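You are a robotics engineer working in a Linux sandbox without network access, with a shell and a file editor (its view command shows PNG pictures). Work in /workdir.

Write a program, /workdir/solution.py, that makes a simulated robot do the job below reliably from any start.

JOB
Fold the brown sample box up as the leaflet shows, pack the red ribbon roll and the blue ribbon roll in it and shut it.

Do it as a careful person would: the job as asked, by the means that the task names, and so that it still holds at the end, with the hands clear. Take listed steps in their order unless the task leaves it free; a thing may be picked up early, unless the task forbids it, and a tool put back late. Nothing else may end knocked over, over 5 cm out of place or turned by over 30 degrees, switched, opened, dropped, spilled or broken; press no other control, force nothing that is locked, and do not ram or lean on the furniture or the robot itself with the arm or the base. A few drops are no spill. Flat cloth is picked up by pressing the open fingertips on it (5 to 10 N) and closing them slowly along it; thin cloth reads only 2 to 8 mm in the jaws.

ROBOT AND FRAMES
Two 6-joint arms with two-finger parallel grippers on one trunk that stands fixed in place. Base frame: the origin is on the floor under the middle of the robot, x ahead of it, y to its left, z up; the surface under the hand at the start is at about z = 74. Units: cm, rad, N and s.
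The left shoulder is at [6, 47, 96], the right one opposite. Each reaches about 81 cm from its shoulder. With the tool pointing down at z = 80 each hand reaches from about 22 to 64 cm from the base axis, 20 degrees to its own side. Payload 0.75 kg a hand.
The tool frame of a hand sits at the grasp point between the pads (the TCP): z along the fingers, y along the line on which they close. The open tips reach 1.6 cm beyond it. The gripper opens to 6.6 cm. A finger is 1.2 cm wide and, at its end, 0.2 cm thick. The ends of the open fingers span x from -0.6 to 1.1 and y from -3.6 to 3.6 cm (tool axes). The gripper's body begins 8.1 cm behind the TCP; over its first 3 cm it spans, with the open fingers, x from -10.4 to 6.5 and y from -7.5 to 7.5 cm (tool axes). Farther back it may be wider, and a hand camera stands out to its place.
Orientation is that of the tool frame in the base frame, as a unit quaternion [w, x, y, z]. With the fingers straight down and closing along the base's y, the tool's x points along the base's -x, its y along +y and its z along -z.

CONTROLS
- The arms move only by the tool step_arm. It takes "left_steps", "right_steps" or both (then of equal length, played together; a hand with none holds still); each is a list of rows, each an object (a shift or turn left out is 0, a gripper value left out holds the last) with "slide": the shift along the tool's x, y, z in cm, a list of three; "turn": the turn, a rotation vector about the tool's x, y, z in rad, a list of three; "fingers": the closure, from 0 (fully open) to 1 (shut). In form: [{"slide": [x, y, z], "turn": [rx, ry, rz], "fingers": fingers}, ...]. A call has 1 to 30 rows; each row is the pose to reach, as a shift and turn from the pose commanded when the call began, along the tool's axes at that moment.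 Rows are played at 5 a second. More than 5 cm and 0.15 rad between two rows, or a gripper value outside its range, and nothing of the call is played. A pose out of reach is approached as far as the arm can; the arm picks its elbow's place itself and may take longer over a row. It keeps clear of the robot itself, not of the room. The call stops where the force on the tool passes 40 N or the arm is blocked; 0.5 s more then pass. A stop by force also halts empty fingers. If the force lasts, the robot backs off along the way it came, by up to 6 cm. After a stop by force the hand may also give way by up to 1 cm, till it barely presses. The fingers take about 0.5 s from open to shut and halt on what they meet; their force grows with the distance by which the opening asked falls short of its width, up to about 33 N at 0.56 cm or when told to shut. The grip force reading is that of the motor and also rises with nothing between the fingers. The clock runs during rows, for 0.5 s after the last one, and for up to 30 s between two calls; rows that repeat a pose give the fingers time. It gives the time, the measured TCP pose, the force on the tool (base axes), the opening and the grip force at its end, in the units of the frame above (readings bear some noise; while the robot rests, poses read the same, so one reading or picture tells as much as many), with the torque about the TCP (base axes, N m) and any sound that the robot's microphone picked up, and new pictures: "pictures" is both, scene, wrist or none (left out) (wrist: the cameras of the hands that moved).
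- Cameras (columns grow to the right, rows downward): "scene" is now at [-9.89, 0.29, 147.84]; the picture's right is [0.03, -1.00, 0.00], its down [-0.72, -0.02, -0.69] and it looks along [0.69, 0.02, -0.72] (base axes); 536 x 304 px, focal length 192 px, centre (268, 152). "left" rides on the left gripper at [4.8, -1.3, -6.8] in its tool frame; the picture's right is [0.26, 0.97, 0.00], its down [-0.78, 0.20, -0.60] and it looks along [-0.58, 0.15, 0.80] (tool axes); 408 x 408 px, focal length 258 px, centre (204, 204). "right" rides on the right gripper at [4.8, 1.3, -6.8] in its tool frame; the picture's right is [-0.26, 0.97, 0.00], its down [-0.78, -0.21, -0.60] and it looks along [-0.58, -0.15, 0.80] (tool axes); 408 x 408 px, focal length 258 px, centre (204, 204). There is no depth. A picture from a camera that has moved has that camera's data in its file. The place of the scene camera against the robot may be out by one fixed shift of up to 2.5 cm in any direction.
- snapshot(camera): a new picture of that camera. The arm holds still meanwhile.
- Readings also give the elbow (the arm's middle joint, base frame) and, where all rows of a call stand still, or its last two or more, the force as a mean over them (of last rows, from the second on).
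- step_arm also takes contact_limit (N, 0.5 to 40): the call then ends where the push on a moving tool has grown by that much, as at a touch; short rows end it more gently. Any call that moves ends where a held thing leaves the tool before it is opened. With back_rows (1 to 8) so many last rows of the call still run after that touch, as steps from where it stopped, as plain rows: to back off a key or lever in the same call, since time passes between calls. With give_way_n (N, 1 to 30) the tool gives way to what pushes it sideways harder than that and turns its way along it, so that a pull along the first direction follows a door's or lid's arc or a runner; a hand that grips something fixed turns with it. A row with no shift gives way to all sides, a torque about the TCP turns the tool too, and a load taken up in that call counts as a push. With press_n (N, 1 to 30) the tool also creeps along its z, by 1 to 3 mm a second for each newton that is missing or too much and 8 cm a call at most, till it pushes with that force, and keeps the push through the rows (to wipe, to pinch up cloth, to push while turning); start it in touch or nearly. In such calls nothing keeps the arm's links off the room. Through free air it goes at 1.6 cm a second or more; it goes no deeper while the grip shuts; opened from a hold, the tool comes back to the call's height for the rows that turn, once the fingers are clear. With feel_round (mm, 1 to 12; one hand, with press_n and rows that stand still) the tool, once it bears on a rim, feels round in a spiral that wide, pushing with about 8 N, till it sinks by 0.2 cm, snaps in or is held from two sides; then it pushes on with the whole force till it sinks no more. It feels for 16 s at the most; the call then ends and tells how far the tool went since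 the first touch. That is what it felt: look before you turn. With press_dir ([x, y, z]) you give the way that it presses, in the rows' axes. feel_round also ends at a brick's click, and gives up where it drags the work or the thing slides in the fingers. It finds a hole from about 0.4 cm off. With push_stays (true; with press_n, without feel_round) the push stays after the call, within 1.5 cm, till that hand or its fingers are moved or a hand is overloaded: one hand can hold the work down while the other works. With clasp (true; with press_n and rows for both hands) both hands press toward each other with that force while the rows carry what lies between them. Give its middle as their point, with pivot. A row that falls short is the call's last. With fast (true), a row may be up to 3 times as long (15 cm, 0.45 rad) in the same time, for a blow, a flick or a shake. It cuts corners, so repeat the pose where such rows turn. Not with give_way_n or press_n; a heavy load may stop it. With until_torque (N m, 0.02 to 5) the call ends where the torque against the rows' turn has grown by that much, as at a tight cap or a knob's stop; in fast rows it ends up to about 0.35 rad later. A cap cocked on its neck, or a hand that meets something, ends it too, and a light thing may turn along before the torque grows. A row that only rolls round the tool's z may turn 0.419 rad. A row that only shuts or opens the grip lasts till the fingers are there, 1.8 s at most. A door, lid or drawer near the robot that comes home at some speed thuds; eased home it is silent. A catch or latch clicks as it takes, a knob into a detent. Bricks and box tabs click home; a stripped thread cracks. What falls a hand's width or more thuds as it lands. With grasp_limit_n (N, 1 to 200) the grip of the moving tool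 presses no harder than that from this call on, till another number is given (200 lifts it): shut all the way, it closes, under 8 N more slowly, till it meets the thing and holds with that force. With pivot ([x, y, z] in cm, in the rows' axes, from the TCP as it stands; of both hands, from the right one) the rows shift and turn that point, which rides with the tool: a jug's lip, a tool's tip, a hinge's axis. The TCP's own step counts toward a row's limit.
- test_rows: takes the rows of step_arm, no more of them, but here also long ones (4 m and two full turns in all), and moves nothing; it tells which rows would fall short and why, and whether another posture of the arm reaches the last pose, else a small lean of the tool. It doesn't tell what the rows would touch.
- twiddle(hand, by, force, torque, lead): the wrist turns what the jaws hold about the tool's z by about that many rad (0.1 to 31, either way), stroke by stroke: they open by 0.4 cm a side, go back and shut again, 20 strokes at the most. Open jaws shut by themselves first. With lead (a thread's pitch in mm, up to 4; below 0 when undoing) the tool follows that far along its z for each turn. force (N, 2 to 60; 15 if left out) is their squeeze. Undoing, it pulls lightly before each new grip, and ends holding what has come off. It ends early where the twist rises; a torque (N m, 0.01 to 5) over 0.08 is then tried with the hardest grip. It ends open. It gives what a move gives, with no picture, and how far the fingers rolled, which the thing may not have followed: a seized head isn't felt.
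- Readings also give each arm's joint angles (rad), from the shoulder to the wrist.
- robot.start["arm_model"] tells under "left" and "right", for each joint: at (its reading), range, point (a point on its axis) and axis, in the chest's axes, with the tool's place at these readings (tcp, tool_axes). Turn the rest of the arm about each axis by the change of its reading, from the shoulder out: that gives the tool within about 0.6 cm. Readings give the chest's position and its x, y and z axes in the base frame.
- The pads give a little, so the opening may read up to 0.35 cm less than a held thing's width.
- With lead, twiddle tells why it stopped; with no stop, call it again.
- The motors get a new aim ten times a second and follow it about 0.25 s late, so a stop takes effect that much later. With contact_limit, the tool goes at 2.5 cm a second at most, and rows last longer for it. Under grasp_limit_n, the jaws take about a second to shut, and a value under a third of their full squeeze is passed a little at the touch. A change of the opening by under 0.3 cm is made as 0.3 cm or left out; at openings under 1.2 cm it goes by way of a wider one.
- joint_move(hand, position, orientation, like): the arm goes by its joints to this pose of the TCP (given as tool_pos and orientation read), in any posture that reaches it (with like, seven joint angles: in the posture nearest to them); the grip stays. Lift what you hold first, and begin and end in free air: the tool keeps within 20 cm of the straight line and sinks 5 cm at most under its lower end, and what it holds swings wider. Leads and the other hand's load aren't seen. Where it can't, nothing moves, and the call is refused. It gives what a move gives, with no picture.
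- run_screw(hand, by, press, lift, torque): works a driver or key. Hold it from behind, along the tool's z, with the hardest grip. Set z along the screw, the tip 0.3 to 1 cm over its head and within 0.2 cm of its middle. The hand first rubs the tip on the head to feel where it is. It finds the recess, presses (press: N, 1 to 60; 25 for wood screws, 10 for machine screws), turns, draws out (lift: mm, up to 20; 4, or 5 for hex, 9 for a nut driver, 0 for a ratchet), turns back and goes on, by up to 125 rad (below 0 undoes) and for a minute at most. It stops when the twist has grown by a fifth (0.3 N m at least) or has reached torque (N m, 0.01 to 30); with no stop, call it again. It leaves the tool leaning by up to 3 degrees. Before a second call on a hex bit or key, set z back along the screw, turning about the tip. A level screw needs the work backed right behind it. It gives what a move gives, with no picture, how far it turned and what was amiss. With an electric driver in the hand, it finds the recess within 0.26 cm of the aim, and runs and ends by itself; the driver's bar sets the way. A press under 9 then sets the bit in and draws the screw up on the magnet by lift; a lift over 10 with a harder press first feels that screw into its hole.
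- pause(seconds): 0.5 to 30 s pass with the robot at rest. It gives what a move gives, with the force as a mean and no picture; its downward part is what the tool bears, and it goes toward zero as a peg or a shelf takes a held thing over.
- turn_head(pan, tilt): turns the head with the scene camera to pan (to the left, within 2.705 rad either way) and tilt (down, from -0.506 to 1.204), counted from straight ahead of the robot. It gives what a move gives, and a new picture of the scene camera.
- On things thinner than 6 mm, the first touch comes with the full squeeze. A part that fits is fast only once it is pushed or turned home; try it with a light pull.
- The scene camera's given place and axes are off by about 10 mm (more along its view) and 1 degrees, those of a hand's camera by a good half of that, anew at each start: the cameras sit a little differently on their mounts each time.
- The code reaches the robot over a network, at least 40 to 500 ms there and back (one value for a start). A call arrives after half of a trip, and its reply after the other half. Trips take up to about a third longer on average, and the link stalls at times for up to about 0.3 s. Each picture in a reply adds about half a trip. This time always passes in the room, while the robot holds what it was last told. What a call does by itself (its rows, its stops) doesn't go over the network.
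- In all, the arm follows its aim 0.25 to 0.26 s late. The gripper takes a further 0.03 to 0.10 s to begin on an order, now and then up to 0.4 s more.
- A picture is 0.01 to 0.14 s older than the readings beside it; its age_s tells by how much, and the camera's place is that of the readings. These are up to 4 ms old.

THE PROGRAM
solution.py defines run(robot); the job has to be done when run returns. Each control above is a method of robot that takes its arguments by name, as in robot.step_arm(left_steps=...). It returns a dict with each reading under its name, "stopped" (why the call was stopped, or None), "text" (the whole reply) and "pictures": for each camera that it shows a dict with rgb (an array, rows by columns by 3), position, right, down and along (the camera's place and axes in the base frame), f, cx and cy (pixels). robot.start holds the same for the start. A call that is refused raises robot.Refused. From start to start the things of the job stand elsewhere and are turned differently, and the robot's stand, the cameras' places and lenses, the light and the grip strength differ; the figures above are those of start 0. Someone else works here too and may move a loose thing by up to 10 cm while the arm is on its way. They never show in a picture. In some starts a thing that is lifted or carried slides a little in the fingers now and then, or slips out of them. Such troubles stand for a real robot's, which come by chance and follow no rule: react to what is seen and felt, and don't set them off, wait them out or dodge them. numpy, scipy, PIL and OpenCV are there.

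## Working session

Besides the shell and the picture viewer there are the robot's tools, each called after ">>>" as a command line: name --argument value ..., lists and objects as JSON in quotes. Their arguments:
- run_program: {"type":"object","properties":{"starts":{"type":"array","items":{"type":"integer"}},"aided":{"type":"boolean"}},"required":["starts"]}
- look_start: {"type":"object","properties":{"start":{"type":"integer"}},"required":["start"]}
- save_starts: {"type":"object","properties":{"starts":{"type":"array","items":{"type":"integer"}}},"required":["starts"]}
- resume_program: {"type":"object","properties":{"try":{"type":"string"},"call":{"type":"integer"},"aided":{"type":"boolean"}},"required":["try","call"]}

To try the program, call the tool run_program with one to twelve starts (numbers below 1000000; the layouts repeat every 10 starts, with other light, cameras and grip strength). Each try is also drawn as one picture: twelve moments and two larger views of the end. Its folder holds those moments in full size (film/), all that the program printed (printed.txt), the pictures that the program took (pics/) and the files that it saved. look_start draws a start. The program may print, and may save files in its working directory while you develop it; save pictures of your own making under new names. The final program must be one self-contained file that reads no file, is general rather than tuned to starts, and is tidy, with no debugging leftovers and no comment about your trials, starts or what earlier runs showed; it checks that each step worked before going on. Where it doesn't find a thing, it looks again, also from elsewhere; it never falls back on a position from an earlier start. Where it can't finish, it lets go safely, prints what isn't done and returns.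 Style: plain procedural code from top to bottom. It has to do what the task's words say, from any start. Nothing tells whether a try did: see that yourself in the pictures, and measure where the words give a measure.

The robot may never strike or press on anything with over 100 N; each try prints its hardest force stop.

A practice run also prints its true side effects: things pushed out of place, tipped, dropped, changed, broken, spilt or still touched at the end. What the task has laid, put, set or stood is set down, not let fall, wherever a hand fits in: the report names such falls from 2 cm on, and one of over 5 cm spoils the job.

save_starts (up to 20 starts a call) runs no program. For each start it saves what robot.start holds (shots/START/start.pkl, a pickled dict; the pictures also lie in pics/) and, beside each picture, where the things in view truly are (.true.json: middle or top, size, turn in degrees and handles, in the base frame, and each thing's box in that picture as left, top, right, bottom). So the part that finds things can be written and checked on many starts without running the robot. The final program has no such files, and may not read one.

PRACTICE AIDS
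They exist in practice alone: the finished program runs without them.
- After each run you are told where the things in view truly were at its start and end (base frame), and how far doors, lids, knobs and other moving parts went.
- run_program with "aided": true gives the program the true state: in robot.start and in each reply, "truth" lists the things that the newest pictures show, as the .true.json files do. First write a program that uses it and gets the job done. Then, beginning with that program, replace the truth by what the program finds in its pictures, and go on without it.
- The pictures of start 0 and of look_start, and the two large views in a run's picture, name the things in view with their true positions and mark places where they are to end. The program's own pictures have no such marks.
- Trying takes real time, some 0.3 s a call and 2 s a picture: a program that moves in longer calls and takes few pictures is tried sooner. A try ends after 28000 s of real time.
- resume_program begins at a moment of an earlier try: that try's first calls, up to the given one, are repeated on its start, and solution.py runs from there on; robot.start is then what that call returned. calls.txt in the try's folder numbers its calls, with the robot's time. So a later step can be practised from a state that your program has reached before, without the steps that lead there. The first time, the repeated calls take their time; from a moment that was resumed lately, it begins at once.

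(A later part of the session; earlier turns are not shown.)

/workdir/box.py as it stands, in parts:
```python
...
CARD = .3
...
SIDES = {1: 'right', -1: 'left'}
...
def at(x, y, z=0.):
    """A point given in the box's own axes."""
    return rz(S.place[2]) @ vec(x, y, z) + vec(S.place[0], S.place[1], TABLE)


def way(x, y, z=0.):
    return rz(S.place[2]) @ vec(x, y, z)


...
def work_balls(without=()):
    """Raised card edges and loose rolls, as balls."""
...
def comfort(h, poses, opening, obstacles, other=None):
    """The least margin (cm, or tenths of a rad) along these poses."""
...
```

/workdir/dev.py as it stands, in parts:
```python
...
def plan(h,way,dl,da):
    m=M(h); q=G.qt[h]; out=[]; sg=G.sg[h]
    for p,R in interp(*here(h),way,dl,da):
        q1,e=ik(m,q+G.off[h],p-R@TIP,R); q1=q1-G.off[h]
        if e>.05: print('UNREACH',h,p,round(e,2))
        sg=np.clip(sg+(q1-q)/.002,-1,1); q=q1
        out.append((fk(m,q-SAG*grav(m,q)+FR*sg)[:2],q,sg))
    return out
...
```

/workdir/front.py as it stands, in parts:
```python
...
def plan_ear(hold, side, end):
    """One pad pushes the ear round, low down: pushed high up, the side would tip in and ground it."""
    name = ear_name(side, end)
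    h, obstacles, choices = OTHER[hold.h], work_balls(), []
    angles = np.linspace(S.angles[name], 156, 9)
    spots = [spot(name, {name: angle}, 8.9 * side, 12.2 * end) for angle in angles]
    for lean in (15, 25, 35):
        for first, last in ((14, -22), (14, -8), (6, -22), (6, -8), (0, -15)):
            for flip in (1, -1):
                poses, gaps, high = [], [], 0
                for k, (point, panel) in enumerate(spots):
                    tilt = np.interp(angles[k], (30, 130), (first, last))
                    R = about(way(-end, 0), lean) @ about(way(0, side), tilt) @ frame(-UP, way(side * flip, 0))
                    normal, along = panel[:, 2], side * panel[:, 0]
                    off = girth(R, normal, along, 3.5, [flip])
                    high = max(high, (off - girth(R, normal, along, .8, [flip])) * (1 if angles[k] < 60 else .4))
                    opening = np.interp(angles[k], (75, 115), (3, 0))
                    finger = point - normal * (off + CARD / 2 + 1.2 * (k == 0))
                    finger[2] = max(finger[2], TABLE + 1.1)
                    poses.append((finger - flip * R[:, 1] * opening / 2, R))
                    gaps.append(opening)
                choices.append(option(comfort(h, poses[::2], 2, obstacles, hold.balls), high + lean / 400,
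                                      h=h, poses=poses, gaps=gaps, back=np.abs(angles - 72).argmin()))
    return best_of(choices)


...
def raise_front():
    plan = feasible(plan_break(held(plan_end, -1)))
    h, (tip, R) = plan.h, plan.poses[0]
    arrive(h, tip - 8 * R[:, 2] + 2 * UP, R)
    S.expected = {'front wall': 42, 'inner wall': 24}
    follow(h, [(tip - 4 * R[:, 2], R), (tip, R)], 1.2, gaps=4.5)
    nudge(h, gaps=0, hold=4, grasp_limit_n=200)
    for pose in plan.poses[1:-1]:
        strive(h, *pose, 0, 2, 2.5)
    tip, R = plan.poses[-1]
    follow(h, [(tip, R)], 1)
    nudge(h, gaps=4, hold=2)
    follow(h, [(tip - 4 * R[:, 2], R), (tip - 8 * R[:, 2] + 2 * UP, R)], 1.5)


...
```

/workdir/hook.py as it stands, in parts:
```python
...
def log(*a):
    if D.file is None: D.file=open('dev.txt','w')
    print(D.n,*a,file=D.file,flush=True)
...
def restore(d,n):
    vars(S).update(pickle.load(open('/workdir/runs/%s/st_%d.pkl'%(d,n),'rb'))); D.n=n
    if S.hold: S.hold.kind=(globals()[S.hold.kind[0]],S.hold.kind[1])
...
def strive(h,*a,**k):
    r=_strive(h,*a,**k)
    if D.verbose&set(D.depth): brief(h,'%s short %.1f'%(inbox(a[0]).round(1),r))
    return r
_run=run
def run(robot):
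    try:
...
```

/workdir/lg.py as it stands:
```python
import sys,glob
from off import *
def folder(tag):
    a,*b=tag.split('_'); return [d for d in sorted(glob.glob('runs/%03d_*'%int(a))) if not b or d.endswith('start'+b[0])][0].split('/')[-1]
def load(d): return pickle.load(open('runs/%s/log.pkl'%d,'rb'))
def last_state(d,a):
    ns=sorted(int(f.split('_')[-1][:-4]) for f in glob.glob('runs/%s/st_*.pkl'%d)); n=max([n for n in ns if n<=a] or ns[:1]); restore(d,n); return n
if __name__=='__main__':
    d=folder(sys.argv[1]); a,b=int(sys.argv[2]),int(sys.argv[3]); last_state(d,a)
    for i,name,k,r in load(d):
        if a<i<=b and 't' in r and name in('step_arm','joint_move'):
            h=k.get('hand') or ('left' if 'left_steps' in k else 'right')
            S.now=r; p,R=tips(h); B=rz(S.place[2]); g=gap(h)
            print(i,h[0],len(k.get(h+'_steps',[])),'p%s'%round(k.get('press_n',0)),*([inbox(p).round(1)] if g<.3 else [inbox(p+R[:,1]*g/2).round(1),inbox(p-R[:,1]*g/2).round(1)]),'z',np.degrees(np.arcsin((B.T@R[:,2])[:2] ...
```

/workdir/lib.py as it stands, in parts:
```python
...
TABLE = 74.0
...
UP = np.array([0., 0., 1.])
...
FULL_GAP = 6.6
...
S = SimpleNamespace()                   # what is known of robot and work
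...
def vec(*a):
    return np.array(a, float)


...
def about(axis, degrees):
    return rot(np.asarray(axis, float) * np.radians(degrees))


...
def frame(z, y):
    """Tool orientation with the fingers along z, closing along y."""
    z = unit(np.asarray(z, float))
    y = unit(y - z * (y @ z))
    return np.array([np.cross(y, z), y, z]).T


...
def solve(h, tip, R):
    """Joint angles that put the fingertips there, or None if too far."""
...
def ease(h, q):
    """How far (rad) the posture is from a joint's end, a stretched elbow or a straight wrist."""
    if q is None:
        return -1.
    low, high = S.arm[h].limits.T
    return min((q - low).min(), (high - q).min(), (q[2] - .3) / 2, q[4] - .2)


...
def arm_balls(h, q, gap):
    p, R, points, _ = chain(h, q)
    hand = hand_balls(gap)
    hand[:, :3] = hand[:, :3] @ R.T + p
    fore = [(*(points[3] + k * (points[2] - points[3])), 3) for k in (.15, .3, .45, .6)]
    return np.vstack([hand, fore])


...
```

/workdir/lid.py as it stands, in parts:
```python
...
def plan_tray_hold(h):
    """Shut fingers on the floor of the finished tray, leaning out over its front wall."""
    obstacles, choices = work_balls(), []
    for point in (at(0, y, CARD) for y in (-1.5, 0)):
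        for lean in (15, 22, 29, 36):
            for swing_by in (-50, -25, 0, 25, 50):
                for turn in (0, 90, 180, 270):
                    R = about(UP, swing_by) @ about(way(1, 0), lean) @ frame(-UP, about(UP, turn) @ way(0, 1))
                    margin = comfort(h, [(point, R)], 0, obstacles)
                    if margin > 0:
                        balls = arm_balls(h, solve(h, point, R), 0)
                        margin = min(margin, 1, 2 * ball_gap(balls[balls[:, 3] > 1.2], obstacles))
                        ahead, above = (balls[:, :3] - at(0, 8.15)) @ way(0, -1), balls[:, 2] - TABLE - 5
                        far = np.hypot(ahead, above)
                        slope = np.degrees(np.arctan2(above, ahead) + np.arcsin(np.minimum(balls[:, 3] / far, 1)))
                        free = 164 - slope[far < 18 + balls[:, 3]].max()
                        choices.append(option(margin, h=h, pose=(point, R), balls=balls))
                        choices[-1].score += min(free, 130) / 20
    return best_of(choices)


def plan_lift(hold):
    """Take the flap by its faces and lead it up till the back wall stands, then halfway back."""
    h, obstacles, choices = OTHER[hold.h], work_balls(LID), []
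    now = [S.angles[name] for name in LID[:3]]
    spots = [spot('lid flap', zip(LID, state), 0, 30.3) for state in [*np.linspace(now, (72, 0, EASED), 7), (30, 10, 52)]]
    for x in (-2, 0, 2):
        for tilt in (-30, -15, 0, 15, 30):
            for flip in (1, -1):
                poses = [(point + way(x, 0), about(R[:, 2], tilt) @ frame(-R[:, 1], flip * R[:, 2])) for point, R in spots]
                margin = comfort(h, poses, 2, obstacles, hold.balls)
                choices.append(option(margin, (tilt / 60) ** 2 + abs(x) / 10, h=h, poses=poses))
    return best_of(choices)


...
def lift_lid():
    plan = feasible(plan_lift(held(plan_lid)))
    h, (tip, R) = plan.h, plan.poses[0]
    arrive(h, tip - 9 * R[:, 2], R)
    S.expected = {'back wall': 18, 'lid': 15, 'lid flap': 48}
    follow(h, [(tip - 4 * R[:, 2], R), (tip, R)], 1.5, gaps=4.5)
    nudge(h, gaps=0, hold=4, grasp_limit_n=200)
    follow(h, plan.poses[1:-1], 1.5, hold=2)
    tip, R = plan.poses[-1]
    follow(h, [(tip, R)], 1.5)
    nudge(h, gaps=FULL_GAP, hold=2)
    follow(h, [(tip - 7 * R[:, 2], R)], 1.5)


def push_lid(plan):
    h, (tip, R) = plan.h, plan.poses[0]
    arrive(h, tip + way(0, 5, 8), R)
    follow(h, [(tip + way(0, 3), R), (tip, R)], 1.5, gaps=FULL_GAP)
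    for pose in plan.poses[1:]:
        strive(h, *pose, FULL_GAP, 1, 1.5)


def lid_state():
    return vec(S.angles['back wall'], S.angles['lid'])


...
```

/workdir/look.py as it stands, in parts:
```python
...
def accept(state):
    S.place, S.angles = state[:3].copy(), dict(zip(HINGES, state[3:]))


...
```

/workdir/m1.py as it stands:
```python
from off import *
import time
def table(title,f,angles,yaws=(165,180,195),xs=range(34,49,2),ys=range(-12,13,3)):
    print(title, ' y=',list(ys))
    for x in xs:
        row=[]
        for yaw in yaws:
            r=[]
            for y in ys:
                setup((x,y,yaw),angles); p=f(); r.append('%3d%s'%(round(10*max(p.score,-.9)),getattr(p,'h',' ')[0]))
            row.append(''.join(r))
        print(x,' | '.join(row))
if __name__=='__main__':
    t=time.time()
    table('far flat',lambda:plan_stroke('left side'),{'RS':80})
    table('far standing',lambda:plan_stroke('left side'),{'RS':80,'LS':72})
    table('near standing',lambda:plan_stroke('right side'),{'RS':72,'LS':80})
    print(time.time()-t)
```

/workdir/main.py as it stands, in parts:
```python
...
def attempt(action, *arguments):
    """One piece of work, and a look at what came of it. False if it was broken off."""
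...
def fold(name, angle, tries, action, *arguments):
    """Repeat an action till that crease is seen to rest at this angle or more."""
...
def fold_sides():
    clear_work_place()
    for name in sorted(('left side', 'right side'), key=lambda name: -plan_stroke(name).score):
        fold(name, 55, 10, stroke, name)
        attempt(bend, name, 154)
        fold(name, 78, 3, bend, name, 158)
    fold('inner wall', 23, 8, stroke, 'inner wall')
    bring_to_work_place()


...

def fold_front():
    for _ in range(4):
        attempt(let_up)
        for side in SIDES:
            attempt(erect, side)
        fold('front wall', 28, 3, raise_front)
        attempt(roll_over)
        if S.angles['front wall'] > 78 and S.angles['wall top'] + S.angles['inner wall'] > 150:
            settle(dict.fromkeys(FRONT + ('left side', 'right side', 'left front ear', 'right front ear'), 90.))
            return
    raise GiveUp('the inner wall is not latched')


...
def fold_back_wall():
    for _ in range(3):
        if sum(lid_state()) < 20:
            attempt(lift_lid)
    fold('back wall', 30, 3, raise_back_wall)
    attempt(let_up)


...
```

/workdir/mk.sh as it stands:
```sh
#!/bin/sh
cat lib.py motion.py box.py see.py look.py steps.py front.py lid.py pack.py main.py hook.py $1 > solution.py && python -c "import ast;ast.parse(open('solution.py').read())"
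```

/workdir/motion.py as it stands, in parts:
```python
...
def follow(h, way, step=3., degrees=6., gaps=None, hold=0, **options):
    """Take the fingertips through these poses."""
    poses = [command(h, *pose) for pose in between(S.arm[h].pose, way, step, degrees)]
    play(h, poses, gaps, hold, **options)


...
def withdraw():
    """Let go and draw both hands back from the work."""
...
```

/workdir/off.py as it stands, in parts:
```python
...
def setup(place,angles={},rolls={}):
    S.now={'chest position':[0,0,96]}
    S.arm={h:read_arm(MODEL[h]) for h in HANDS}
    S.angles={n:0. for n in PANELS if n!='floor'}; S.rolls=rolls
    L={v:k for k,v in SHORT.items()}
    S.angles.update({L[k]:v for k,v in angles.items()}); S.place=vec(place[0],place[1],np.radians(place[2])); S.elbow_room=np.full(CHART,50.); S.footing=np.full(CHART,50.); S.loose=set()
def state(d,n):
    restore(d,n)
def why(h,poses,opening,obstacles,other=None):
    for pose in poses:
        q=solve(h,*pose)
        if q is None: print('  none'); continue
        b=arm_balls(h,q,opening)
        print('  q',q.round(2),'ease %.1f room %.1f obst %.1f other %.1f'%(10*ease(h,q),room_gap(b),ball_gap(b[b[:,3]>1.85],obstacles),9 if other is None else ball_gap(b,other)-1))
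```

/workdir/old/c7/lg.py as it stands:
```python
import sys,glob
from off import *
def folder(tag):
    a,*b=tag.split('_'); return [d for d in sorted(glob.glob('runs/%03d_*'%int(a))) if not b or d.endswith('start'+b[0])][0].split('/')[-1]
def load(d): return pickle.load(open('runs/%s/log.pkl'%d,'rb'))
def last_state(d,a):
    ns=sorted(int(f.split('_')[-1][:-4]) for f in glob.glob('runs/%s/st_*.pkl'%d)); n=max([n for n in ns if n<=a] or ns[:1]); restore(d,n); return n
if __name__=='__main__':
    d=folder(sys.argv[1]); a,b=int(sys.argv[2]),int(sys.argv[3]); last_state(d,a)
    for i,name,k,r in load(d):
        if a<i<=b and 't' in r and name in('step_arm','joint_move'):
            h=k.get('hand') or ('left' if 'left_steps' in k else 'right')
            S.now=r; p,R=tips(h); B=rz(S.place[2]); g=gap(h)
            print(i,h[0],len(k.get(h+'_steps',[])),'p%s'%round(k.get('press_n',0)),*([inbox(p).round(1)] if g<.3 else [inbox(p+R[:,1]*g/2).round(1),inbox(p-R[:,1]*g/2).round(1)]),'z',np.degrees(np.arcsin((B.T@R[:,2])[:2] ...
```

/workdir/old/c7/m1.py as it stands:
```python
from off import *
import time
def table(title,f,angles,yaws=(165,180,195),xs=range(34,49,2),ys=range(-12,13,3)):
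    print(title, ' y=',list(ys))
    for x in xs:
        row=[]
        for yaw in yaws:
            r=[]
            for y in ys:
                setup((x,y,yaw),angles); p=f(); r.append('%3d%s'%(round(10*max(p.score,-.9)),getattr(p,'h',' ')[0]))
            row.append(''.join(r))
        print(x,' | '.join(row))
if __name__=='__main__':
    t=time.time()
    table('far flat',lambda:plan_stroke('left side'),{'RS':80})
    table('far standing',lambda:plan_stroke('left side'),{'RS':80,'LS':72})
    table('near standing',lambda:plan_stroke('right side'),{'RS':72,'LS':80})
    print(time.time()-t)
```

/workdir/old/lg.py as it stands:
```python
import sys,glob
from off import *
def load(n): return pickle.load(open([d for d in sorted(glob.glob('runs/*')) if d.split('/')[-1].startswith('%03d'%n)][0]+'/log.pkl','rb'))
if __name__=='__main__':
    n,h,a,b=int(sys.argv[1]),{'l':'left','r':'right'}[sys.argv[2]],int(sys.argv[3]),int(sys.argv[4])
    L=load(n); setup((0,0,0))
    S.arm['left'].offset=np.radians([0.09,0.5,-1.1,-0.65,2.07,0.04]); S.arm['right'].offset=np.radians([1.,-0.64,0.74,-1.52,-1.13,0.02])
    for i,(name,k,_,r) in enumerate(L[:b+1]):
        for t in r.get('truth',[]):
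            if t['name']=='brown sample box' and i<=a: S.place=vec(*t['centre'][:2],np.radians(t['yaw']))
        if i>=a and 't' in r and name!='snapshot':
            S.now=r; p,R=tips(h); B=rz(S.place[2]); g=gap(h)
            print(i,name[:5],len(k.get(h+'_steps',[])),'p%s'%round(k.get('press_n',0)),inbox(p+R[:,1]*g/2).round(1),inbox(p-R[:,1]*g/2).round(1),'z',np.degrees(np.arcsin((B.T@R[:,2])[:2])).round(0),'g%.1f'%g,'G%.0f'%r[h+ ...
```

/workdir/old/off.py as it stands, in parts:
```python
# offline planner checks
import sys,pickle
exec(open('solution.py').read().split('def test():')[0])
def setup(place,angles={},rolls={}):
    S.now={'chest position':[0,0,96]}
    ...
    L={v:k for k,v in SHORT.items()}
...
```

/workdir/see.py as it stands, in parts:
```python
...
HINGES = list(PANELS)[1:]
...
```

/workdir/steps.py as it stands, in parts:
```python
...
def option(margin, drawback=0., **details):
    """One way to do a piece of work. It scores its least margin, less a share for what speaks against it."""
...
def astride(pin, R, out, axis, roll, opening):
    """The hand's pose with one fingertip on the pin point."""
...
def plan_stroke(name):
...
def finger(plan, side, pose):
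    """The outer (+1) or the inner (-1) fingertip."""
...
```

View /workdir/runs/070_start1/film.png

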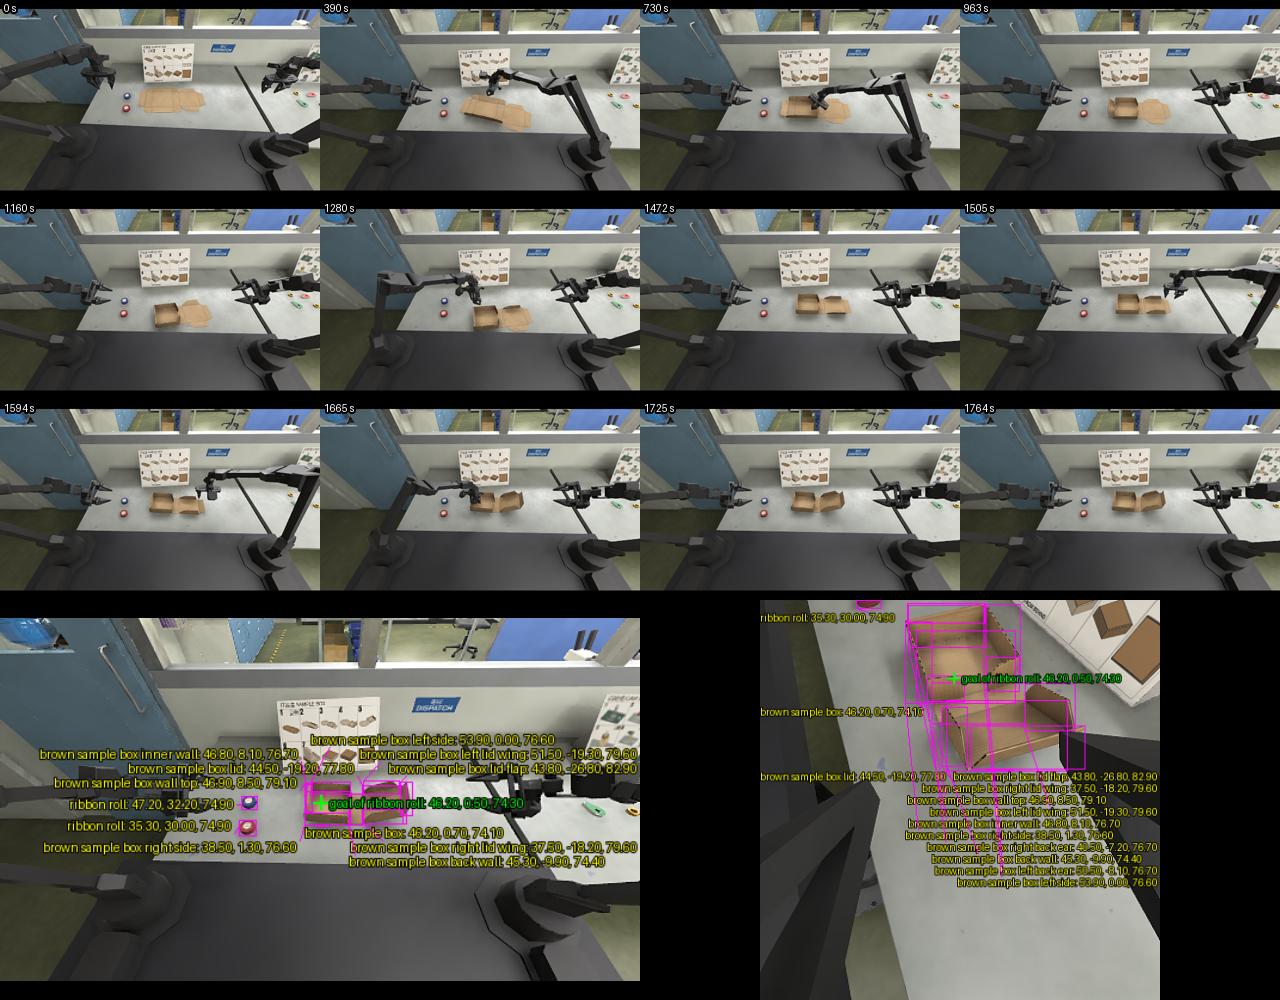

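```bash
cd /workdir && python lg.py 70_1 545 556; python lg.py 70_1 605 622;  python lg.py 70_7 565 580
```

```text
546 l 0 p0 [ -0.  -18.3  11.4] [  0.  -13.6  16. ] z [-0. 45.] g6.6 F [ 5. -2.  1.] 
547 l 6 p0 [  0.2 -16.1   4.6] z [ 0. 45.] g0.0 F [ 3. -3.  4.] 
548 l 4 p0 [ -0. -14.   6.] z [-0. 45.] g0.0 F [-0. -0. -3.] 
549 l 4 p0 [ -0.4 -13.4   5.5] [ -0.4 -11.2   7.6] z [-0. 45.] g3.0 F [ 5. -6.  3.] 
550 l 5 p0 [ -0.2 -11.6   3.9] [-0.3 -7.4  8.1] z [-1. 45.] g6.0 F [ 6. -5.  3.] 
551 l 4 p0 [ -0.3 -10.5   3.1] [-0.3 -5.7  7.4] z [-0. 42.] g6.4 F [ 6. -7.  4.] 
552 l 3 p0 [ -0.3 -10.1   2.3] [-0.3 -4.9  6.1] z [-1. 36.] g6.4 F [ 5. -8.  7.] 
553 l 2 p0 [-0.4 -9.6  3.2] [-0.3 -4.7  6. ] z [-0. 30.] g5.6 F [ 12. -16.  23.] 
554 l 3 p0 [-0.6 -9.5  3.1] [-0.5 -4.7  5.9] z [-1. 30.] g5.6 F [ 2. -3.  2.] STOP
555 l 3 p0 [-0.7 -9.9  2.9] [-0.5 -4.2  6.2] z [-1. 30.] g6.6 F [ 1. -1.  3.] 
556 l 10 p0 [ -0.8 -11.9  14.1] [-0.6 -6.2 17.5] z [-2. 31.] g6.6 F [ 1. -1. -4.] 
606 l 0 p0 [ -0.  -17.   13.5] [ -0.  -12.3  18.1] z [ 0. 45.] g6.6 F [ 5. -4.  1.] 
607 l 6 p0 [  0.1 -15.4   6.1] [  0.1 -14.    7.4] z [-0. 45.] g1.9 F [-1.  0.  3.] 
608 l 4 p0 [  0.1 -12.3   6.8] z [-0. 45.] g0.0 F [ 5. -2.  3.] 
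609 l 3 p0 [ -0.1 -12.1   5.6] [ -0.1 -10.    7.7] z [-0. 45.] g3.0 F [ 5. -4.  4.] 
610 l 4 p0 [ -0.3 -11.5   3.9] [-0.3 -7.2  8.2] z [-0. 45.] g6.0 F [ 5. -5.  4.] 
611 l 3 p0 [ -0.3 -10.3   3.1] [-0.3 -5.5  7.3] z [-0. 42.] g6.3 F [ 4. -5.  3.] 
612 l 3 p0 [ -0.3 -10.    2.4] [-0.3 -4.9  6.1] z [-1. 36.] g6.3 F [ 5. -7.  7.] 
613 l 2 p0 [-0.5 -9.5  2.4] [-0.5 -4.6  5.1] z [-1. 29.] g5.6 F [ 7. -7. 12.] 
614 l 2 p0 [-0.5 -9.5  1.9] [-0.5 -4.6  4.7] z [-1. 30.] g5.6 F [-1. -1. 13.] 
615 l 3 p0 [-0.5 -8.7  2.6] [-0.5 -4.9  4.1] z [-2. 21.] g4.1 F [ 3. -5. 17.] 
616 l 2 p0 [-0.5 -8.8  2.1] [-0.5 -5.   3.6] z [-3. 21.] g4.1 F [-4.  6. 17.] 
617 l 3 p0 [-0.5 -8.3  2.5] [-0.5 -5.6  3.1] z [-3. 11.] g2.8 F [-1.  2. 13.] 
618 l 1 p0 [-0.2 -8.5  2.4] [-0.2 -6.3  2.8] z [-2. 11.] g2.3 F [-11.  12.   5.] 
619 l 2 p0 [-0.1 -8.7  2. ] [-0.1 -7.4  2. ] z [-2.  2.] g1.3 F [1. 0. 1.] STOP
620 l 7 p0 [ 1.5 -8.6  4. ] [ 1.5 -6.9  4.1] z [-30.   1.] g1.8 F [-7.  7. -5.] 
621 l 4 p0 [ 2.  -8.7  3.3] [ 2.  -6.9  3.4] z [-31.   3.] g1.8 F [-5.  4.  6.] 
622 l 1 p0 [ 2.4 -8.7  3.1] [ 2.4 -6.9  3.1] z [-30.   2.] g1.8 F [-2. -4.  4.] 
566 l 0 p0 [  0.1 -18.4  11.4] [  0.1 -13.7  16.1] z [ 0. 45.] g6.6 F [ 6. -4.  1.] 
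567 l 6 p0 [  0.1 -16.    4.9] z [ 0. 45.] g0.0 F [-0. -1.  3.] 
568 l 4 p0 [  0.1 -14.    5.9] z [-0. 45.] g0.0 F [ 0. -2. -4.] 
569 l 4 p0 [ -0.1 -13.3   5.4] [ -0.1 -11.2   7.5] z [ 0. 44.] g3.0 F [ 5. -7.  2.] 
570 l 5 p0 [ -0.3 -11.7   4. ] [-0.3 -7.5  8.2] z [-0. 45.] g6.0 F [ 5. -7.  3.] 
571 l 4 p0 [ -0.4 -10.3   3.3] [-0.4 -5.6  7.5] z [-0. 42.] g6.2 F [ 6. -8.  5.] 
572 l 3 p0 [ -0.5 -10.3   2.6] [-0.4 -5.   6.4] z [-1. 36.] g6.5 F [  6. -11.  11.] 
573 l 1 p0 [ -0.5 -10.1   2.3] [-0.5 -4.9  6.2] z [-1. 37.] g6.5 F [-1. -3. 10.] 
574 l 3 p0 [-0.5 -9.6  2.8] [-0.6 -4.7  5.7] z [-1. 30.] g5.7 F [  6. -11.  16.] 
575 l 3 p0 [-0.6 -9.3  2.3] [-0.6 -4.4  5.2] z [-2. 31.] g5.7 F [ 1. -7. 24.] 
576 l 3 p0 [-0.6 -8.3  2.9] [-0.6 -4.6  4.5] z [-3. 22.] g4.1 F [ 3. -5. 20.] 
577 l 1 p0 [-0.6 -8.6  2.7] [-0.6 -4.8  4.2] z [-3. 22.] g4.1 F [-8. 12.  8.] 
578 l 3 p0 [-0.6 -8.4  3.1] [-0.6 -5.3  3.7] z [-3. 12.] g3.2 F [ 2. -3. 19.] 
579 l 1 p0 [-0.5 -8.3  3.1] [-0.5 -5.5  3.7] z [-2. 11.] g2.8 F [ 2. -2. 18.] 
580 l 2 p0 [-0.5 -8.4  3.1] [-0.5 -6.1  3.3] z [-2.  3.] g2.3 F [ 0. -1. 20.] 
```

```bash
cd /workdir && grep -h "bent" runs/070*/dev.txt | cut -c1-150; python lg.py 70_6 612 626; python lg.py 70_6 28 62 | grep -v "^.* l " | cut -c1-100; grep -n "MOVED\|REFUSED\|calib" runs/070_start6/dev.txt runs/068_start6/dev.txt | cut -c1-200
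```

```text
160   bent: want [25.1  2. ] got 26 l [ 5.1 -1.5  1. ] g2.1 [ 1. -4. 26.] box [0.1 0.9] 0 RS=143 RFE=-18 RBE=-18
304   bent: want [25.2  2.3] got 27 r [-5.7  0.7  1. ] g2.5 [ 1.  3. 27.] box [-0.5 -0.6] 0 LS=141 LFE=-14 LBE=-14
770   bent: want [14.1  1.9] got 15 r [-4.5 21.9  0.7] g1.9 [ 4.  6. 25.] box [-0.3  0.1] 0 LW=168
903   bent: want [14.1  1.8] got 14 r [ 4.2 22.3  0.6] g1.7 [-0. -0. 24.] box [0.2 0.5] 0 RW=168
271   bent: want [25.2  2.3] got 27 r [-5.1 -0.7  0.9] g2.5 [ 1.  3. 27.] box [ 0.  -0.5] 0 LS=142 LFE=-15 LBE=-15
421   bent: want [25.2  2.2] got 26 r [ 5.  -0.1  0.9] g2.5 [-2. -2. 28.] box [ 0.1 -0.3] 0 RS=144 RFE=-22 RBE=-22
221   bent: want [25.1  2.1] got 27 l [-5.6  1.2  1. ] g2.3 [ 0. -5. 28.] box [-0.4  0.9] 0 LS=141 LFE=-14 LBE=-14
323   bent: want [25.   1.9] got 26 l [5.7 1.2 1.1] g2.1 [-2.  2. 26.] box [0.  0.8] 0 RS=138 RFE=-7 RBE=-7
757   bent: want [14.1  1.9] got 16 r [-4.6 22.   0.6] g1.7 [ 6.  5. 27.] box [-0.7 -0.4] 0 LW=168
863   bent: want [14.1  1.9] got 15 r [ 4.3 22.1  0.5] g1.9 [ 2.  1. 25.] box [ 0.1 -0.2] 0 RW=166
613 l 0 p0 [ 11.1 -12.    9.6] [  4.7 -12.4  11.2] z [-14.  15.] g6.6 F [ 2. -7.  3.] 
614 l 6 p0 [  9.4 -12.3   1. ] [  6.5 -12.5   1.7] z [-14.  14.] g3.0 F [-2.  1.  2.] 
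615 l 5 p0 [  7.5 -12.    1.3] [  4.5 -12.2   2. ] z [-14.  14.] g3.0 F [ 6. -7.  2.] 
616 l 3 p0 [  6.7 -11.7   1.3] [  3.7 -11.7   1.9] z [-11.  14.] g3.1 F [ 10. -10.   3.] 
617 l 4 p0 [  4.9 -10.7   1.7] [  1.9 -10.7   2.1] z [-7. 14.] g3.1 F [ 12. -10.   1.] 
618 l 3 p0 [ 4.1 -9.5  1.9] [ 1.2 -9.5  2. ] z [-2. 14.] g2.9 F [ 12. -12.   2.] 
619 l 3 p0 [ 3.1 -8.9  1.9] [ 1.6 -8.9  1.8] z [ 2. 13.] g1.5 F [ 14. -21.   6.] 
620 l 4 p0 [ 2.  -8.4  1.8] z [ 6. 11.] g0.2 F [ 17. -33.   9.] 
621 l 3 p0 [ 3.5 -8.   2.1] [ 2.2 -8.   2.1] z [ 1. 15.] g1.3 F [-6.  8. -4.] 
622 l 2 p0 [ 3.8 -9.6  1.9] [ 0.9 -9.7  2.1] z [-4. 15.] g2.9 F [-7.  7. -4.] 
623 l 6 p0 [ 3.7 -9.6 11. ] [ 0.9 -9.6 11.2] z [-4. 15.] g2.9 F [ 0. -0. -4.] 
624 l 0 p0 [  7.9 -39.1  22.9] [  5.  -39.4  23.2] z [-8. 67.] g2.9 F [-5. -0. -2.] 
625 l 2 p0 [  9.8 -38.8  22.8] [  3.3 -39.5  23.3] z [-8. 68.] g6.6 F [2. 1. 2.] 
31 r 0 p0 [-12.8  25.4  10.4] [-17.4  20.6  10.8] z [ 34. -35.] g6.6 F [5. 1. 2.] 
34 r 0 p0 [15.1 -1.8 16.5] [17.8  0.8 11. ] z [-42. -29.] g6.6 F [-4.  5.  2.] 
37 r 0 p0 [-6.5 -7.4 15.9] [ -1.5 -11.8  15.7] z [-2.  0.] g6.6 F [ 3. 13. -2.] 
40 r 0 p0 [-2.5 25.  16. ] [-2.4 19.9 20.2] z [ -6. -39.] g6.6 F [-3. -3.  2.] 
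43 r 0 p0 [ 1.7  8.9 15.5] [-4.9  9.  15.7] z [-2.  0.] g6.6 F [-0.  6. -1.] 
46 r 0 p0 [-15.6  39.   10.5] [-12.8  36.3  15.9] z [ 32. -38.] g6.6 F [-1. -0.  2.] 
49 r 0 p0 [ -3.6 -12.2  16. ] [ 1.5 -8.  15.7] z [-2. -0.] g6.6 F [ 1. 12. -2.] 
52 r 0 p0 [-8.9 15.4 25.1] [-4.6 20.3 24. ] z [ 16. -26.] g6.6 F [-2. -4.  2.] 
runs/070_start6/dev.txt:1:53 BOX MOVED
runs/070_start6/dev.txt:2:73 REFUSED joint_move it found no way there; nothing moved
runs/070_start6/dev.txt:3:109 calibrated miss 0.31 [ 0.1  0.1 -0.4 -0.1  0.1 -0.4] [ 0.5 -0.   0.3 -2.1 -0.5 -4.9]
```

```bash
cd /workdir && cat > m5.py <<'EOF'
import pickle,sys
for d in ('070_start6','068_start6'):
    L=pickle.load(open('/workdir/runs/%s/log.pkl'%d,'rb')); last=None
    for i,n,k,r in L[:140]:
        for t in r.get('truth',[]):
            if t['name']=='brown sample box':
                c=(t['centre'][:2],t['yaw'])
                if c!=last: print(d,i,n,k,c)
                last=c
for i,n,k,r in L[27:53]:
    if n=='joint_move': print(i,[round(x) for x in k['position']],r['t'],r['right_joint angles'],r['right_elbow'])
EOF
python m5.py
```

```text
070_start6 1 turn_head {'pan': 0, 'tilt': 0.88} ([41.6, -20.1], 130.0)
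070_start6 49 joint_move {'hand': 'right', 'position': [49.067202882001645, -12.893129106242865, 92.50679197020033], 'like': [0.6679604693020328, 0.7341449458835104, 0.0, 0.9316441765703581, 0.0, 1.4758035311359248, 2.4632316373419303], 'orientation': [0.0027443544170385826, 0.7823136847649519, 0.6226696368209711, 0.016133521920430154]} ([40.9, -19.0], 134.0)
068_start6 1 turn_head {'pan': 0, 'tilt': 0.88} ([41.6, -20.1], 130.0)
068_start6 49 joint_move {'hand': 'right', 'position': [49.06684467692116, -12.89303523145728, 92.50678301735259], 'like': [0.6679658631104382, 0.7341339375002608, 0.0, 0.9316642251150923, 0.0, 1.4757944909744403, 2.4632317198819544], 'orientation': [0.0027443080051279497, 0.7823120164364468, 0.6226717344923833, 0.016133467604972702]} ([41.1, -19.3], 133.0)
29 [33, 33, 98] 34.4 [-0.03, -0.34, 0.0, 2.225, 0.602, 1.194, 1.351] [1.6, -46.9, 126.3]
31 [36, -47, 87] 38.5 [-0.527, 0.33, 0.0, 2.203, 0.871, 1.3, -2.576] [19.3, -54.7, 122.39]
34 [29, -7, 89] 43.0 [1.419, 0.527, 0.0, 1.728, -1.038, 1.241, -2.522] [9.11, -26.99, 118.9]
37 [50, -15, 93] 46.4 [0.627, 0.733, 0.0, 0.932, -0.002, 1.477, -2.463] [25.82, -32.6, 114.3]
40 [25, -37, 94] 50.9 [0.326, -0.841, 0.0, 2.81, 0.389, 0.524, -2.133] [-11.4, -52.9, 120.4]
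43 [36, -25, 92] 54.7 [0.621, 0.129, 0.0, 1.915, -0.005, 1.103, -0.002] [14.0, -41.29, 125.01]
46 [24, -57, 89] 58.9 [-1.045, 0.222, 0.0, 2.286, 0.545, 1.494, 1.958] [12.19, -57.7, 124.02]
49 [49, -13, 93] 63.1 [0.67, 0.73, 0.0, 0.939, -0.002, 1.464, 2.463] [25.22, -31.8, 114.4]
52 [33, -37, 101] 66.8 [-0.026, -0.339, 0.0, 2.225, 0.606, 1.19, 1.346] [1.61, -46.91, 126.29]
```

```bash
cd /workdir && cat > m5.py <<'EOF'
from lg import *
d=folder('70_6'); last_state(d,0)
a=vec(-1.045, 0.222, 2.286, 0.545, 1.494, 1.958); b=vec(0.67, 0.73, 0.939, -0.002, 1.464, 2.463)
for q in np.linspace(a,b,6):
    B=arm_balls('right',q,6.6); i=(B[:,2]-B[:,3]).argmin(); print(B[i].round(1))
L=load(d)
print([r['text'][:600] for i,n,k,r in L if i==49][0])
for i,n,k,r in L:
    if 44<i<52: print(i,n,[t['name'] for t in r.get('truth',[])][:2])
EOF
python m5.py; ls runs/070_start6/pics | sort -n | head -40 | tr '\n' ' '
```

```text
[ 23.6 -59.2  85.4   1. ]
[ 31.6 -59.7  85.    1. ]
[ 41.2 -55.5  85.4   1. ]
[ 49.8 -45.7  86.6   1. ]
[ 54.4 -31.   88.8   1. ]
[ 45.1 -12.1  91.6   1. ]
t: 63.0
left_tool_pos: [32.52, 32.58, 97.15]
left_orientation: [0.377, 0.588, -0.528, 0.482]
left_force: [2.3, 0.2, -1.4]
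left_moment: [0.02, 0.04, -0.02]
left_finger_gap: 6.59
left_grip_force: 0.1
left_joint angles: [-0.197, -0.014, 0.0, 2.508, 1.398, 1.384, 0.592]
left_elbow: [11.41, 48.09, 126.09]
right_tool_pos: [48.68, -13.15, 91.51]
right_orientation: [0.001, 0.78, 0.625, 0.003]
right_force: [-9.4, -7.4, -1.8]
right_moment: [0.05, 0.07, 0.07]
right_finger_gap: 6.59
right_grip_force: 0.0
right_joint angles: [0.672, 0.731, 0.0, 0.934, -0.002, 1.47, 2.463]
right_elbow: [25.19, -31.79, 114.2
45 snapshot ['brown sample box', 'ribbon roll']
46 joint_move ['brown sample box', 'ribbon roll']
47 pause ['brown sample box', 'ribbon roll']
48 snapshot ['brown sample box', 'ribbon roll']
49 joint_move ['brown sample box', 'ribbon roll']
50 pause ['brown sample box', 'ribbon roll']
51 snapshot ['brown sample box', 'ribbon roll']
000_left.json 000_left.png 000_right.json 000_right.png 000_scene.json 000_scene.png 001_scene.json 001_scene.png 006_scene.json 006_scene.png 007_left.json 007_left.png 008_right.json 008_right.png 011_left.json 011_left.png 015_left.json 015_left.png 018_left.json 018_left.png 022_left.json 022_left.png 026_left.json 026_left.png 029_left.json 029_left.png 033_left.json 033_left.png 035_scene.json 035_scene.png 039_right.json 039_right.png 042_right.json 042_right.png 046_right.json 046_right.png 050_right.json 050_right.png 053_right.json 053_right.png 
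```

```bash
cd /workdir && python - <<'EOF'
s=open('lid.py').read()
s=s.replace("for point in (at(0, y, CARD) for y in (-1.5, 0)):","for point in (at(0, y, CARD) for y in (1.5, 3)):")
s=s.replace('''    follow(h, plan.poses[1:-1], 1.5, hold=2)
''','''    for pose in plan.poses[1:-1]:
        strive(h, *pose, 0, 1, 1.5)
''')
s=s.replace('''    for tilt in (-30, -15, 0, 15, 30):
        for flip in (1, -1):
            R = about(way(0, 1), tilt) @ about(way(-1, 0), 35) @ frame(-UP, way(0, flip))
            poses = [(finger + flip * R[:, 1] * FULL_GAP / 2, R) for finger in fingers]
            choices.append(option(comfort(h, poses, FULL_GAP, obstacles, other), (tilt / 60) ** 2, h=h, poses=poses))
''','''    gaps = [np.clip((finger[2] - TABLE - 1.5) / .57, 0, FULL_GAP) for finger in fingers]
    for tilt in (-30, -15, 0, 15, 30):
        for flip in (1, -1):
            R = about(way(0, 1), tilt) @ about(way(-1, 0), 35) @ frame(-UP, way(0, flip))
            poses = [(finger + flip * R[:, 1] * opening / 2, R) for finger, opening in zip(fingers, gaps)]
            choices.append(option(comfort(h, poses, FULL_GAP, obstacles, other), (tilt / 60) ** 2, h=h, poses=poses, gaps=gaps))
''')
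s=s.replace('''1.5, gaps=FULL_GAP)
    for pose in plan.poses[1:]:
        strive(h, *pose, FULL_GAP, 1, 1.5)
''','''1.5, gaps=plan.gaps[0])
    for pose, opening in zip(plan.poses[1:], plan.gaps[1:]):
        strive(h, *pose, opening, 1, 1.5)
''')
open('lid.py','w').write(s)
s=open('main.py').read()
s=s.replace('''        if sum(lid_state()) < 20:
''','''        if sum(lid_state()) < 24 or S.angles['back wall'] < 9:
''')
s=s.replace('''    fold('inner wall', 23, 8, stroke, 'inner wall')
''','')
s=s.replace('''def fold_front():
    for _ in range(4):
        attempt(let_up)
        for side in SIDES:
            attempt(erect, side)
        fold('front wall', 28, 3, raise_front)
''','''def fold_front():
    attempt(let_up)
    fold('inner wall', 23, 8, stroke, 'inner wall')
    for _ in range(5):
        fold('front wall', 28, 3, raise_front)
        attempt(let_up)
        for side in SIDES:
            attempt(erect, side)
''')
open('main.py','w').write(s)
s=open('front.py').read()
s=s.replace("np.linspace(S.angles[name], 156, 9)","np.linspace(S.angles[name], 156 if end > 0 else 168, 9)")
open('front.py','w').write(s)
s=open('look.py').read()
s=s.replace("    S.place, S.angles = state[:3].copy(), dict(zip(HINGES, state[3:]))","    S.place, S.angles = vec(*state[:2], state[2] % (2 * np.pi)), dict(zip(HINGES, state[3:]))")
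open('look.py','w').write(s)
s=open('hook.py').read()
s=s.replace("_run=run\n",'''def resume(d,n,*steps):
    r=S.robot; restore(d,n); S.robot=r
    try:
        for step in steps: step()
    except GiveUp as e: log('GIVE UP',e); withdraw()
_run=run
''')
open('hook.py','w').write(s)
EOF
cat > x1.py <<'EOF'
D.verbose={'shut_lid','lift_lid','raise_back_wall'}
def test(): resume('070_start1',983,fold_back_wall,pack_rolls,shut_box)
EOF
./mk.sh x1.py; cat > m2.py <<'EOF'
from m1 import *
C={'RS':90,'LS':90,'LBE':80,'RBE':80,'LFE':90,'RFE':90,'FW':90,'WT':90,'IW':90}
k=dict(xs=range(36,47,2),ys=range(-9,10,3),yaws=(170,180,190))
if sys.argv[1]=='a': table('lid',plan_lid,{**C,'LW':95,'RW':95,'FL':70},**k)
else: table('IW',lambda:plan_stroke('inner wall'),{'RS':78,'LS':78,'LBE':80,'RBE':80,'LFE':85,'RFE':85},**k)
EOF
python m2.py a > /tmp/a.txt & python m2.py b > /tmp/b.txt; wait; cat /tmp/a.txt /tmp/b.txt
```

```text
lid  y= [-9, -6, -3, 0, 3, 6, 9]
36   7l  7l  7l  7l  7l  7l  7l |   7l  7l  7l  7l  7l  7l  7l |   7l  7l  7l  7l  7l  7l  7l
38   7l  7l  7l  7l  7l  7l  7l |   7l  7l  7l  7l  7l  7l  7l |   7l  7l  7l  7l  7l  7l  7l
40   7l  7l  7l  7l  7l  7l  7l |   7l  7l  7l  7l  7l  7l  7l |   7l  7l  7l  7l  7l  7l  7l
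42   1l  7l  7l  7l  7l  7l  7l |   7l  7l  7l  7l  7l  7l  7l |   7l  7l  7l  7l  7l  7l  7l
44   3l  6l  7l  7l  7l  7l  7l |   2l  7l  7l  7l  7l  7l  7l |   7l  7l  7l  7l  7l  7l  7l
46   1l  3l  7l  7l  7l  7l  7l |  -9   7l  7l  7l  7l  7l  7l |   1l  7l  7l  7l  7l  7l  7l
IW  y= [-9, -6, -3, 0, 3, 6, 9]
36  -3l -3l  3l  7l  7l  7l  7l |  -8r -3l  3l  7l  7l  7l  7l |  -3r -6r -3l  6l  7l  7l  7l
38  -3l -3l  2l  3l  7l  7l  7l |  -4r -3l -3l  3l  7l  7l  7l |  -5r -5r -3l  3l  7l  7l  7l
40  -6l -3l -2l  3l  7l  7l  7l |  -3l -3l -3l  3l  7l  7l  7l |  -4r -9r -3l  2l  7l  7l  7l
42  -9l -3l -3l  3l  4l  7l  7l |  -9l -8l -3l  1l  3l  7l  7l |  -4r -9l -3l -3l  3l  7l  7l
44  -9l -3l -3l -1l  3l  7l  7l |  -3l -9l -3l -3l  3l  7l  7l |  -9r -9l -8l -3l  3l  7l  7l
46  -9l -9l -3l -3l  3l  3l  7l |  -9l -9l -3l -3l  1l  3l  7l |  -4r -9l -9l -3l -3l  3l  7l
```

```bash
cd /workdir && cat > m2.py <<'EOF'
from m1 import *
k=dict(xs=range(34,47,3),ys=range(-21,4,3),yaws=(140,155,170) if sys.argv[1]=='a' else (180,190,205))
table('IW',lambda:plan_stroke('inner wall'),{'RS':78,'LS':78,'LBE':80,'RBE':80,'LFE':85,'RFE':85},**k)
setup((40,-3,180),{'RS':78,'LS':78,'LBE':80,'RBE':80,'LFE':85,'RFE':85}); p=plan_stroke('inner wall')
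if sys.argv[1]=='a':
  for lean in (-30,-20,-10,0,10,20,30):
    for flip in (1,-1):
        R = about(p.out, lean) @ frame(-UP, flip * p.out)
        poses=[astride(p.pin,R,p.out,p.axis,*s) for s in ((-5,6.6),(38,3))]
        if all(ease('left',solve('left',*x))>-.05 for x in poses): print(lean,flip); why('left',poses,4,work_balls(['inner wall']))
EOF
python m2.py a > /tmp/a.txt & python m2.py b > /tmp/b.txt; wait; cat /tmp/a.txt /tmp/b.txt
```

```text
IW  y= [-21, -18, -15, -12, -9, -6, -3, 0, 3]
34   3r  3r -3l -3l -3l  2l  2l  7l  7l |   3r  3r -3r -3l -3l  3l  3l  7l  7l |   7r  7r  7r -3r -3l -3l  3l  7l  7l
37   3r -3l -7l -3l -2l -2l  2l  7l  7l |   7r  1r -7l -4l -3l -3l  3l  7l  7l |   7r  7r -3r -3r -3l -3l  3l  6l  7l
40  -4r -9l -9l -1l -6l -4l  2l  2l  7l |   2r -3r -9l -4l -3l -3l  3l  3l  7l |   7r -2r -3r -9r -6l -3l -2l  3l  7l
43  -9l -5l -8l -5l -5l -1l -4l  2l  4l |  -3r -3l -5l -9l -3l -3l -3l  3l  2l |   2r -3r -3r -9l -9l -3l -3l  2l  3l
46  -9l -9l -4l -8l -1l -6l -4l  0l  2l |  -8r -9l -9l -5l -9l -3l -3l -1l  2l |   1r -5r -9l -6l -9l -9l -3l -3l  3l
-30 1
  q [ 0.95  0.62  1.88 -1.    0.44  1.85] ease 2.4 room 3.8 obst 2.6 other 9.0
  q [ 1.11  1.01  1.15 -0.77  1.4   1.23] ease 2.1 room 2.5 obst -0.5 other 9.0
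-30 -1
  q [ 0.96  0.63  1.89 -1.03  0.44 -1.25] ease 2.4 room 3.9 obst 2.5 other 9.0
  q [ 1.12  1.    1.18 -0.76  1.39 -1.89] ease 2.2 room 2.1 obst -0.1 other 9.0
-20 1
  q [ 0.88  0.63  1.79 -0.48  0.48  1.29] ease 2.8 room 5.2 obst 3.0 other 9.0
  q [ 1.07  1.08  0.97 -0.62  1.54  1.11] ease 1.5 room 3.1 obst -0.4 other 9.0
-20 -1
  q [ 0.89  0.62  1.81 -0.5   0.47 -1.81] ease 2.7 room 5.0 obst 2.7 other 9.0
  q [ 1.08  1.06  1.01 -0.61  1.52 -2.01] ease 1.6 room 2.8 obst 0.1 other 9.0
-10 1
  q [ 0.81  0.66  1.68 -0.12  0.62  0.91] ease 4.2 room 5.9 obst 3.4 other 9.0
  q [ 1.02  1.18  0.74 -0.49  1.71  1.01] ease 0.5 room 3.5 obst 0.2 other 9.0
-10 -1
  q [ 0.83  0.65  1.71 -0.12  0.61 -2.21] ease 4.1 room 5.7 obst 3.2 other 9.0
  q [ 1.03  1.15  0.79 -0.48  1.69 -2.11] ease 0.7 room 3.3 obst 0.5 other 9.0
IW  y= [-21, -18, -15, -12, -9, -6, -3, 0, 3]
34   7r  7r  7r -1r -3l -3l  3l  7l  7l |   7r  7r  7r  7r  2r -6l  3l  7l  7l |   7r  7r  7r  7r  7r  2r -4r  7l  7l
37   7r  7r  6r -1r -3r -3l  0l  4l  7l |   7r  7r  7r  2r -3r -3l -3l  3l  7l |   7r  7r  7r  7r  3r  2r -4r  2l  7l
40   7r  7r  2r -9r -3l -3l -3l  3l  7l |   7r  7r  7r  2r -4r -9r -3l  2l  7l |   7r  7r  7r  7r  2r -3r -3l -3l  6l
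43   7r  2r -6r -5r -9l -8l -3l -3l  3l |   7r  7r  2r -5l -9r -9l -5l -3l  3l |   7r  7r  7r  3r  2r -4r -6r -6l  0l
46   2r  1r -3r -9r -9l -9l -3l -3l  1l |   7r  2r  2r -4r -4r -9l -9l -3l -3l |   7r  7r  7r  2r -4r -4r -6r -9l -3l
```

>>> resume_program --try "070_start1" --call 983 --aided true

```text
start 1: the program ran to its end; ended at 1836 s after 56 calls; force stops 2, the hardest at 40 N; side effects: none; picture: runs/071_start1/film.png
truly, at the start (base frame, cm): brown sample box middle [45.9, 3.9, 74.1], turned -178.0 degrees; ribbon roll middle [35.3, 30.0, 74.9], turned -91.0 degrees; brown sample box inside top [45.9, 3.8, 74.3], turned -178.0 degrees; ribbon roll middle [47.2, 32.2, 74.9], turned -73.0 degrees; brown sample box right front ear middle [35.4, 14.3, 74.1], turned to -0.0 degrees (shut 90.0, open 0.0); brown sample box inner wall middle [45.3, 20.1, 74.1], turned to 0.0 degrees (shut 90.0, open 0.0); brown sample box wall top middle [45.4, 17.3, 74.1], turned to -0.0 degrees (shut 90.0, open 0.0); brown sample box front wall middle [45.5, 14.6, 74.1], turned to -0.0 degrees (shut 90.0, open 0.0); brown sample box lid flap middle [47.2, -26.4, 74.1], turned to 0.0 degrees (shut 90.0, open 0.0); brown sample box right side middle [35.8, 3.5, 74.1], turned to -0.0 degrees (shut 90.0, open 0.0); brown sample box left front ear middle [55.6, 15.1, 74.1], turned to -0.0 degrees (shut 90.0, open 0.0); loom cam middle [45.8, -99.5, 74.6], turned 25.0 degrees
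truly, at the end (base frame, cm): brown sample box middle [45.2, -1.3, 74.2], turned -171.0 degrees; ribbon roll middle [35.3, 30.0, 74.9], turned -91.0 degrees; brown sample box inside top [45.2, -1.5, 74.3], turned -171.0 degrees; ribbon roll middle [47.2, 32.2, 74.9], turned -73.0 degrees; brown sample box right lid wing middle [39.5, -23.5, 74.2], turned to 0.8 degrees (shut 90.0, open 0.0); brown sample box inner wall middle [42.7, 14.6, 74.2], turned to 0.0 degrees (shut 90.0, open 0.0); brown sample box lid flap middle [49.9, -31.3, 74.2], turned to 0.8 degrees (shut 90.0, open 0.0); brown sample box right front ear middle [34.6, 7.9, 76.1], turned to -1.3 degrees (shut 90.0, open 0.0); brown sample box wall top middle [43.1, 11.9, 74.2], turned to 0.1 degrees (shut 90.0, open 0.0); brown sample box lid middle [48.4, -21.8, 74.1], turned to 0.0 degrees (shut 90.0, open 0.0); brown sample box right back ear middle [38.0, -13.2, 76.2], turned to 0.4 degrees (shut 90.0, open 0.0); brown sample box front wall middle [43.6, 9.2, 74.2], turned to 0.2 degrees (shut 90.0, open 0.0); brown sample box left front ear middle [53.5, 10.8, 74.6], turned to 0.8 degrees (shut 90.0, open 0.0); brown sample box back wall middle [46.9, -11.8, 74.2], turned to -0.0 degrees (shut 90.0, open 0.0); brown sample box left lid wing middle [57.5, -20.7, 74.1], turned to 0.0 degrees (shut 90.0, open 0.0); brown sample box right side middle [36.3, -2.7, 76.2], turned to 55.5 degrees (shut 90.0, open 0.0)
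truly, parts that move: brown sample box right front ear turns from 90 (shut) to 0 (open) degrees: -0 at the start, -11.8 to 0.3 on the way, -1.3 at the end; brown sample box inner wall turns from 90 (shut) to 0 (open) degrees: 0 at the start, -0.2 to 0.3 on the way, 0 at the end; brown sample box wall top turns from 90 (shut) to 0 (open) degrees: -0 at the start, -0.2 to 0.4 on the way, 0.1 at the end; brown sample box front wall turns from 90 (shut) to 0 (open) degrees: -0 at the start, -0.1 to 1.4 on the way, 0.2 at the end; brown sample box lid flap turns from 90 (shut) to 0 (open) degrees: 0 at the start, 0 to 0.8 on the way, 0.8 at the end; brown sample box right side turns from 90 (shut) to 0 (open) degrees: -0 at the start, -0 to 140.2 on the way, 55.5 at the end; brown sample box left front ear turns from 90 (shut) to 0 (open) degrees: -0 at the start, -0.2 to 2.5 on the way, 0.8 at the end; brown sample box right lid wing turns from 90 (shut) to 0 (open) degrees: 0 at the start, 0 to 0.9 on the way, 0.8 at the end
```

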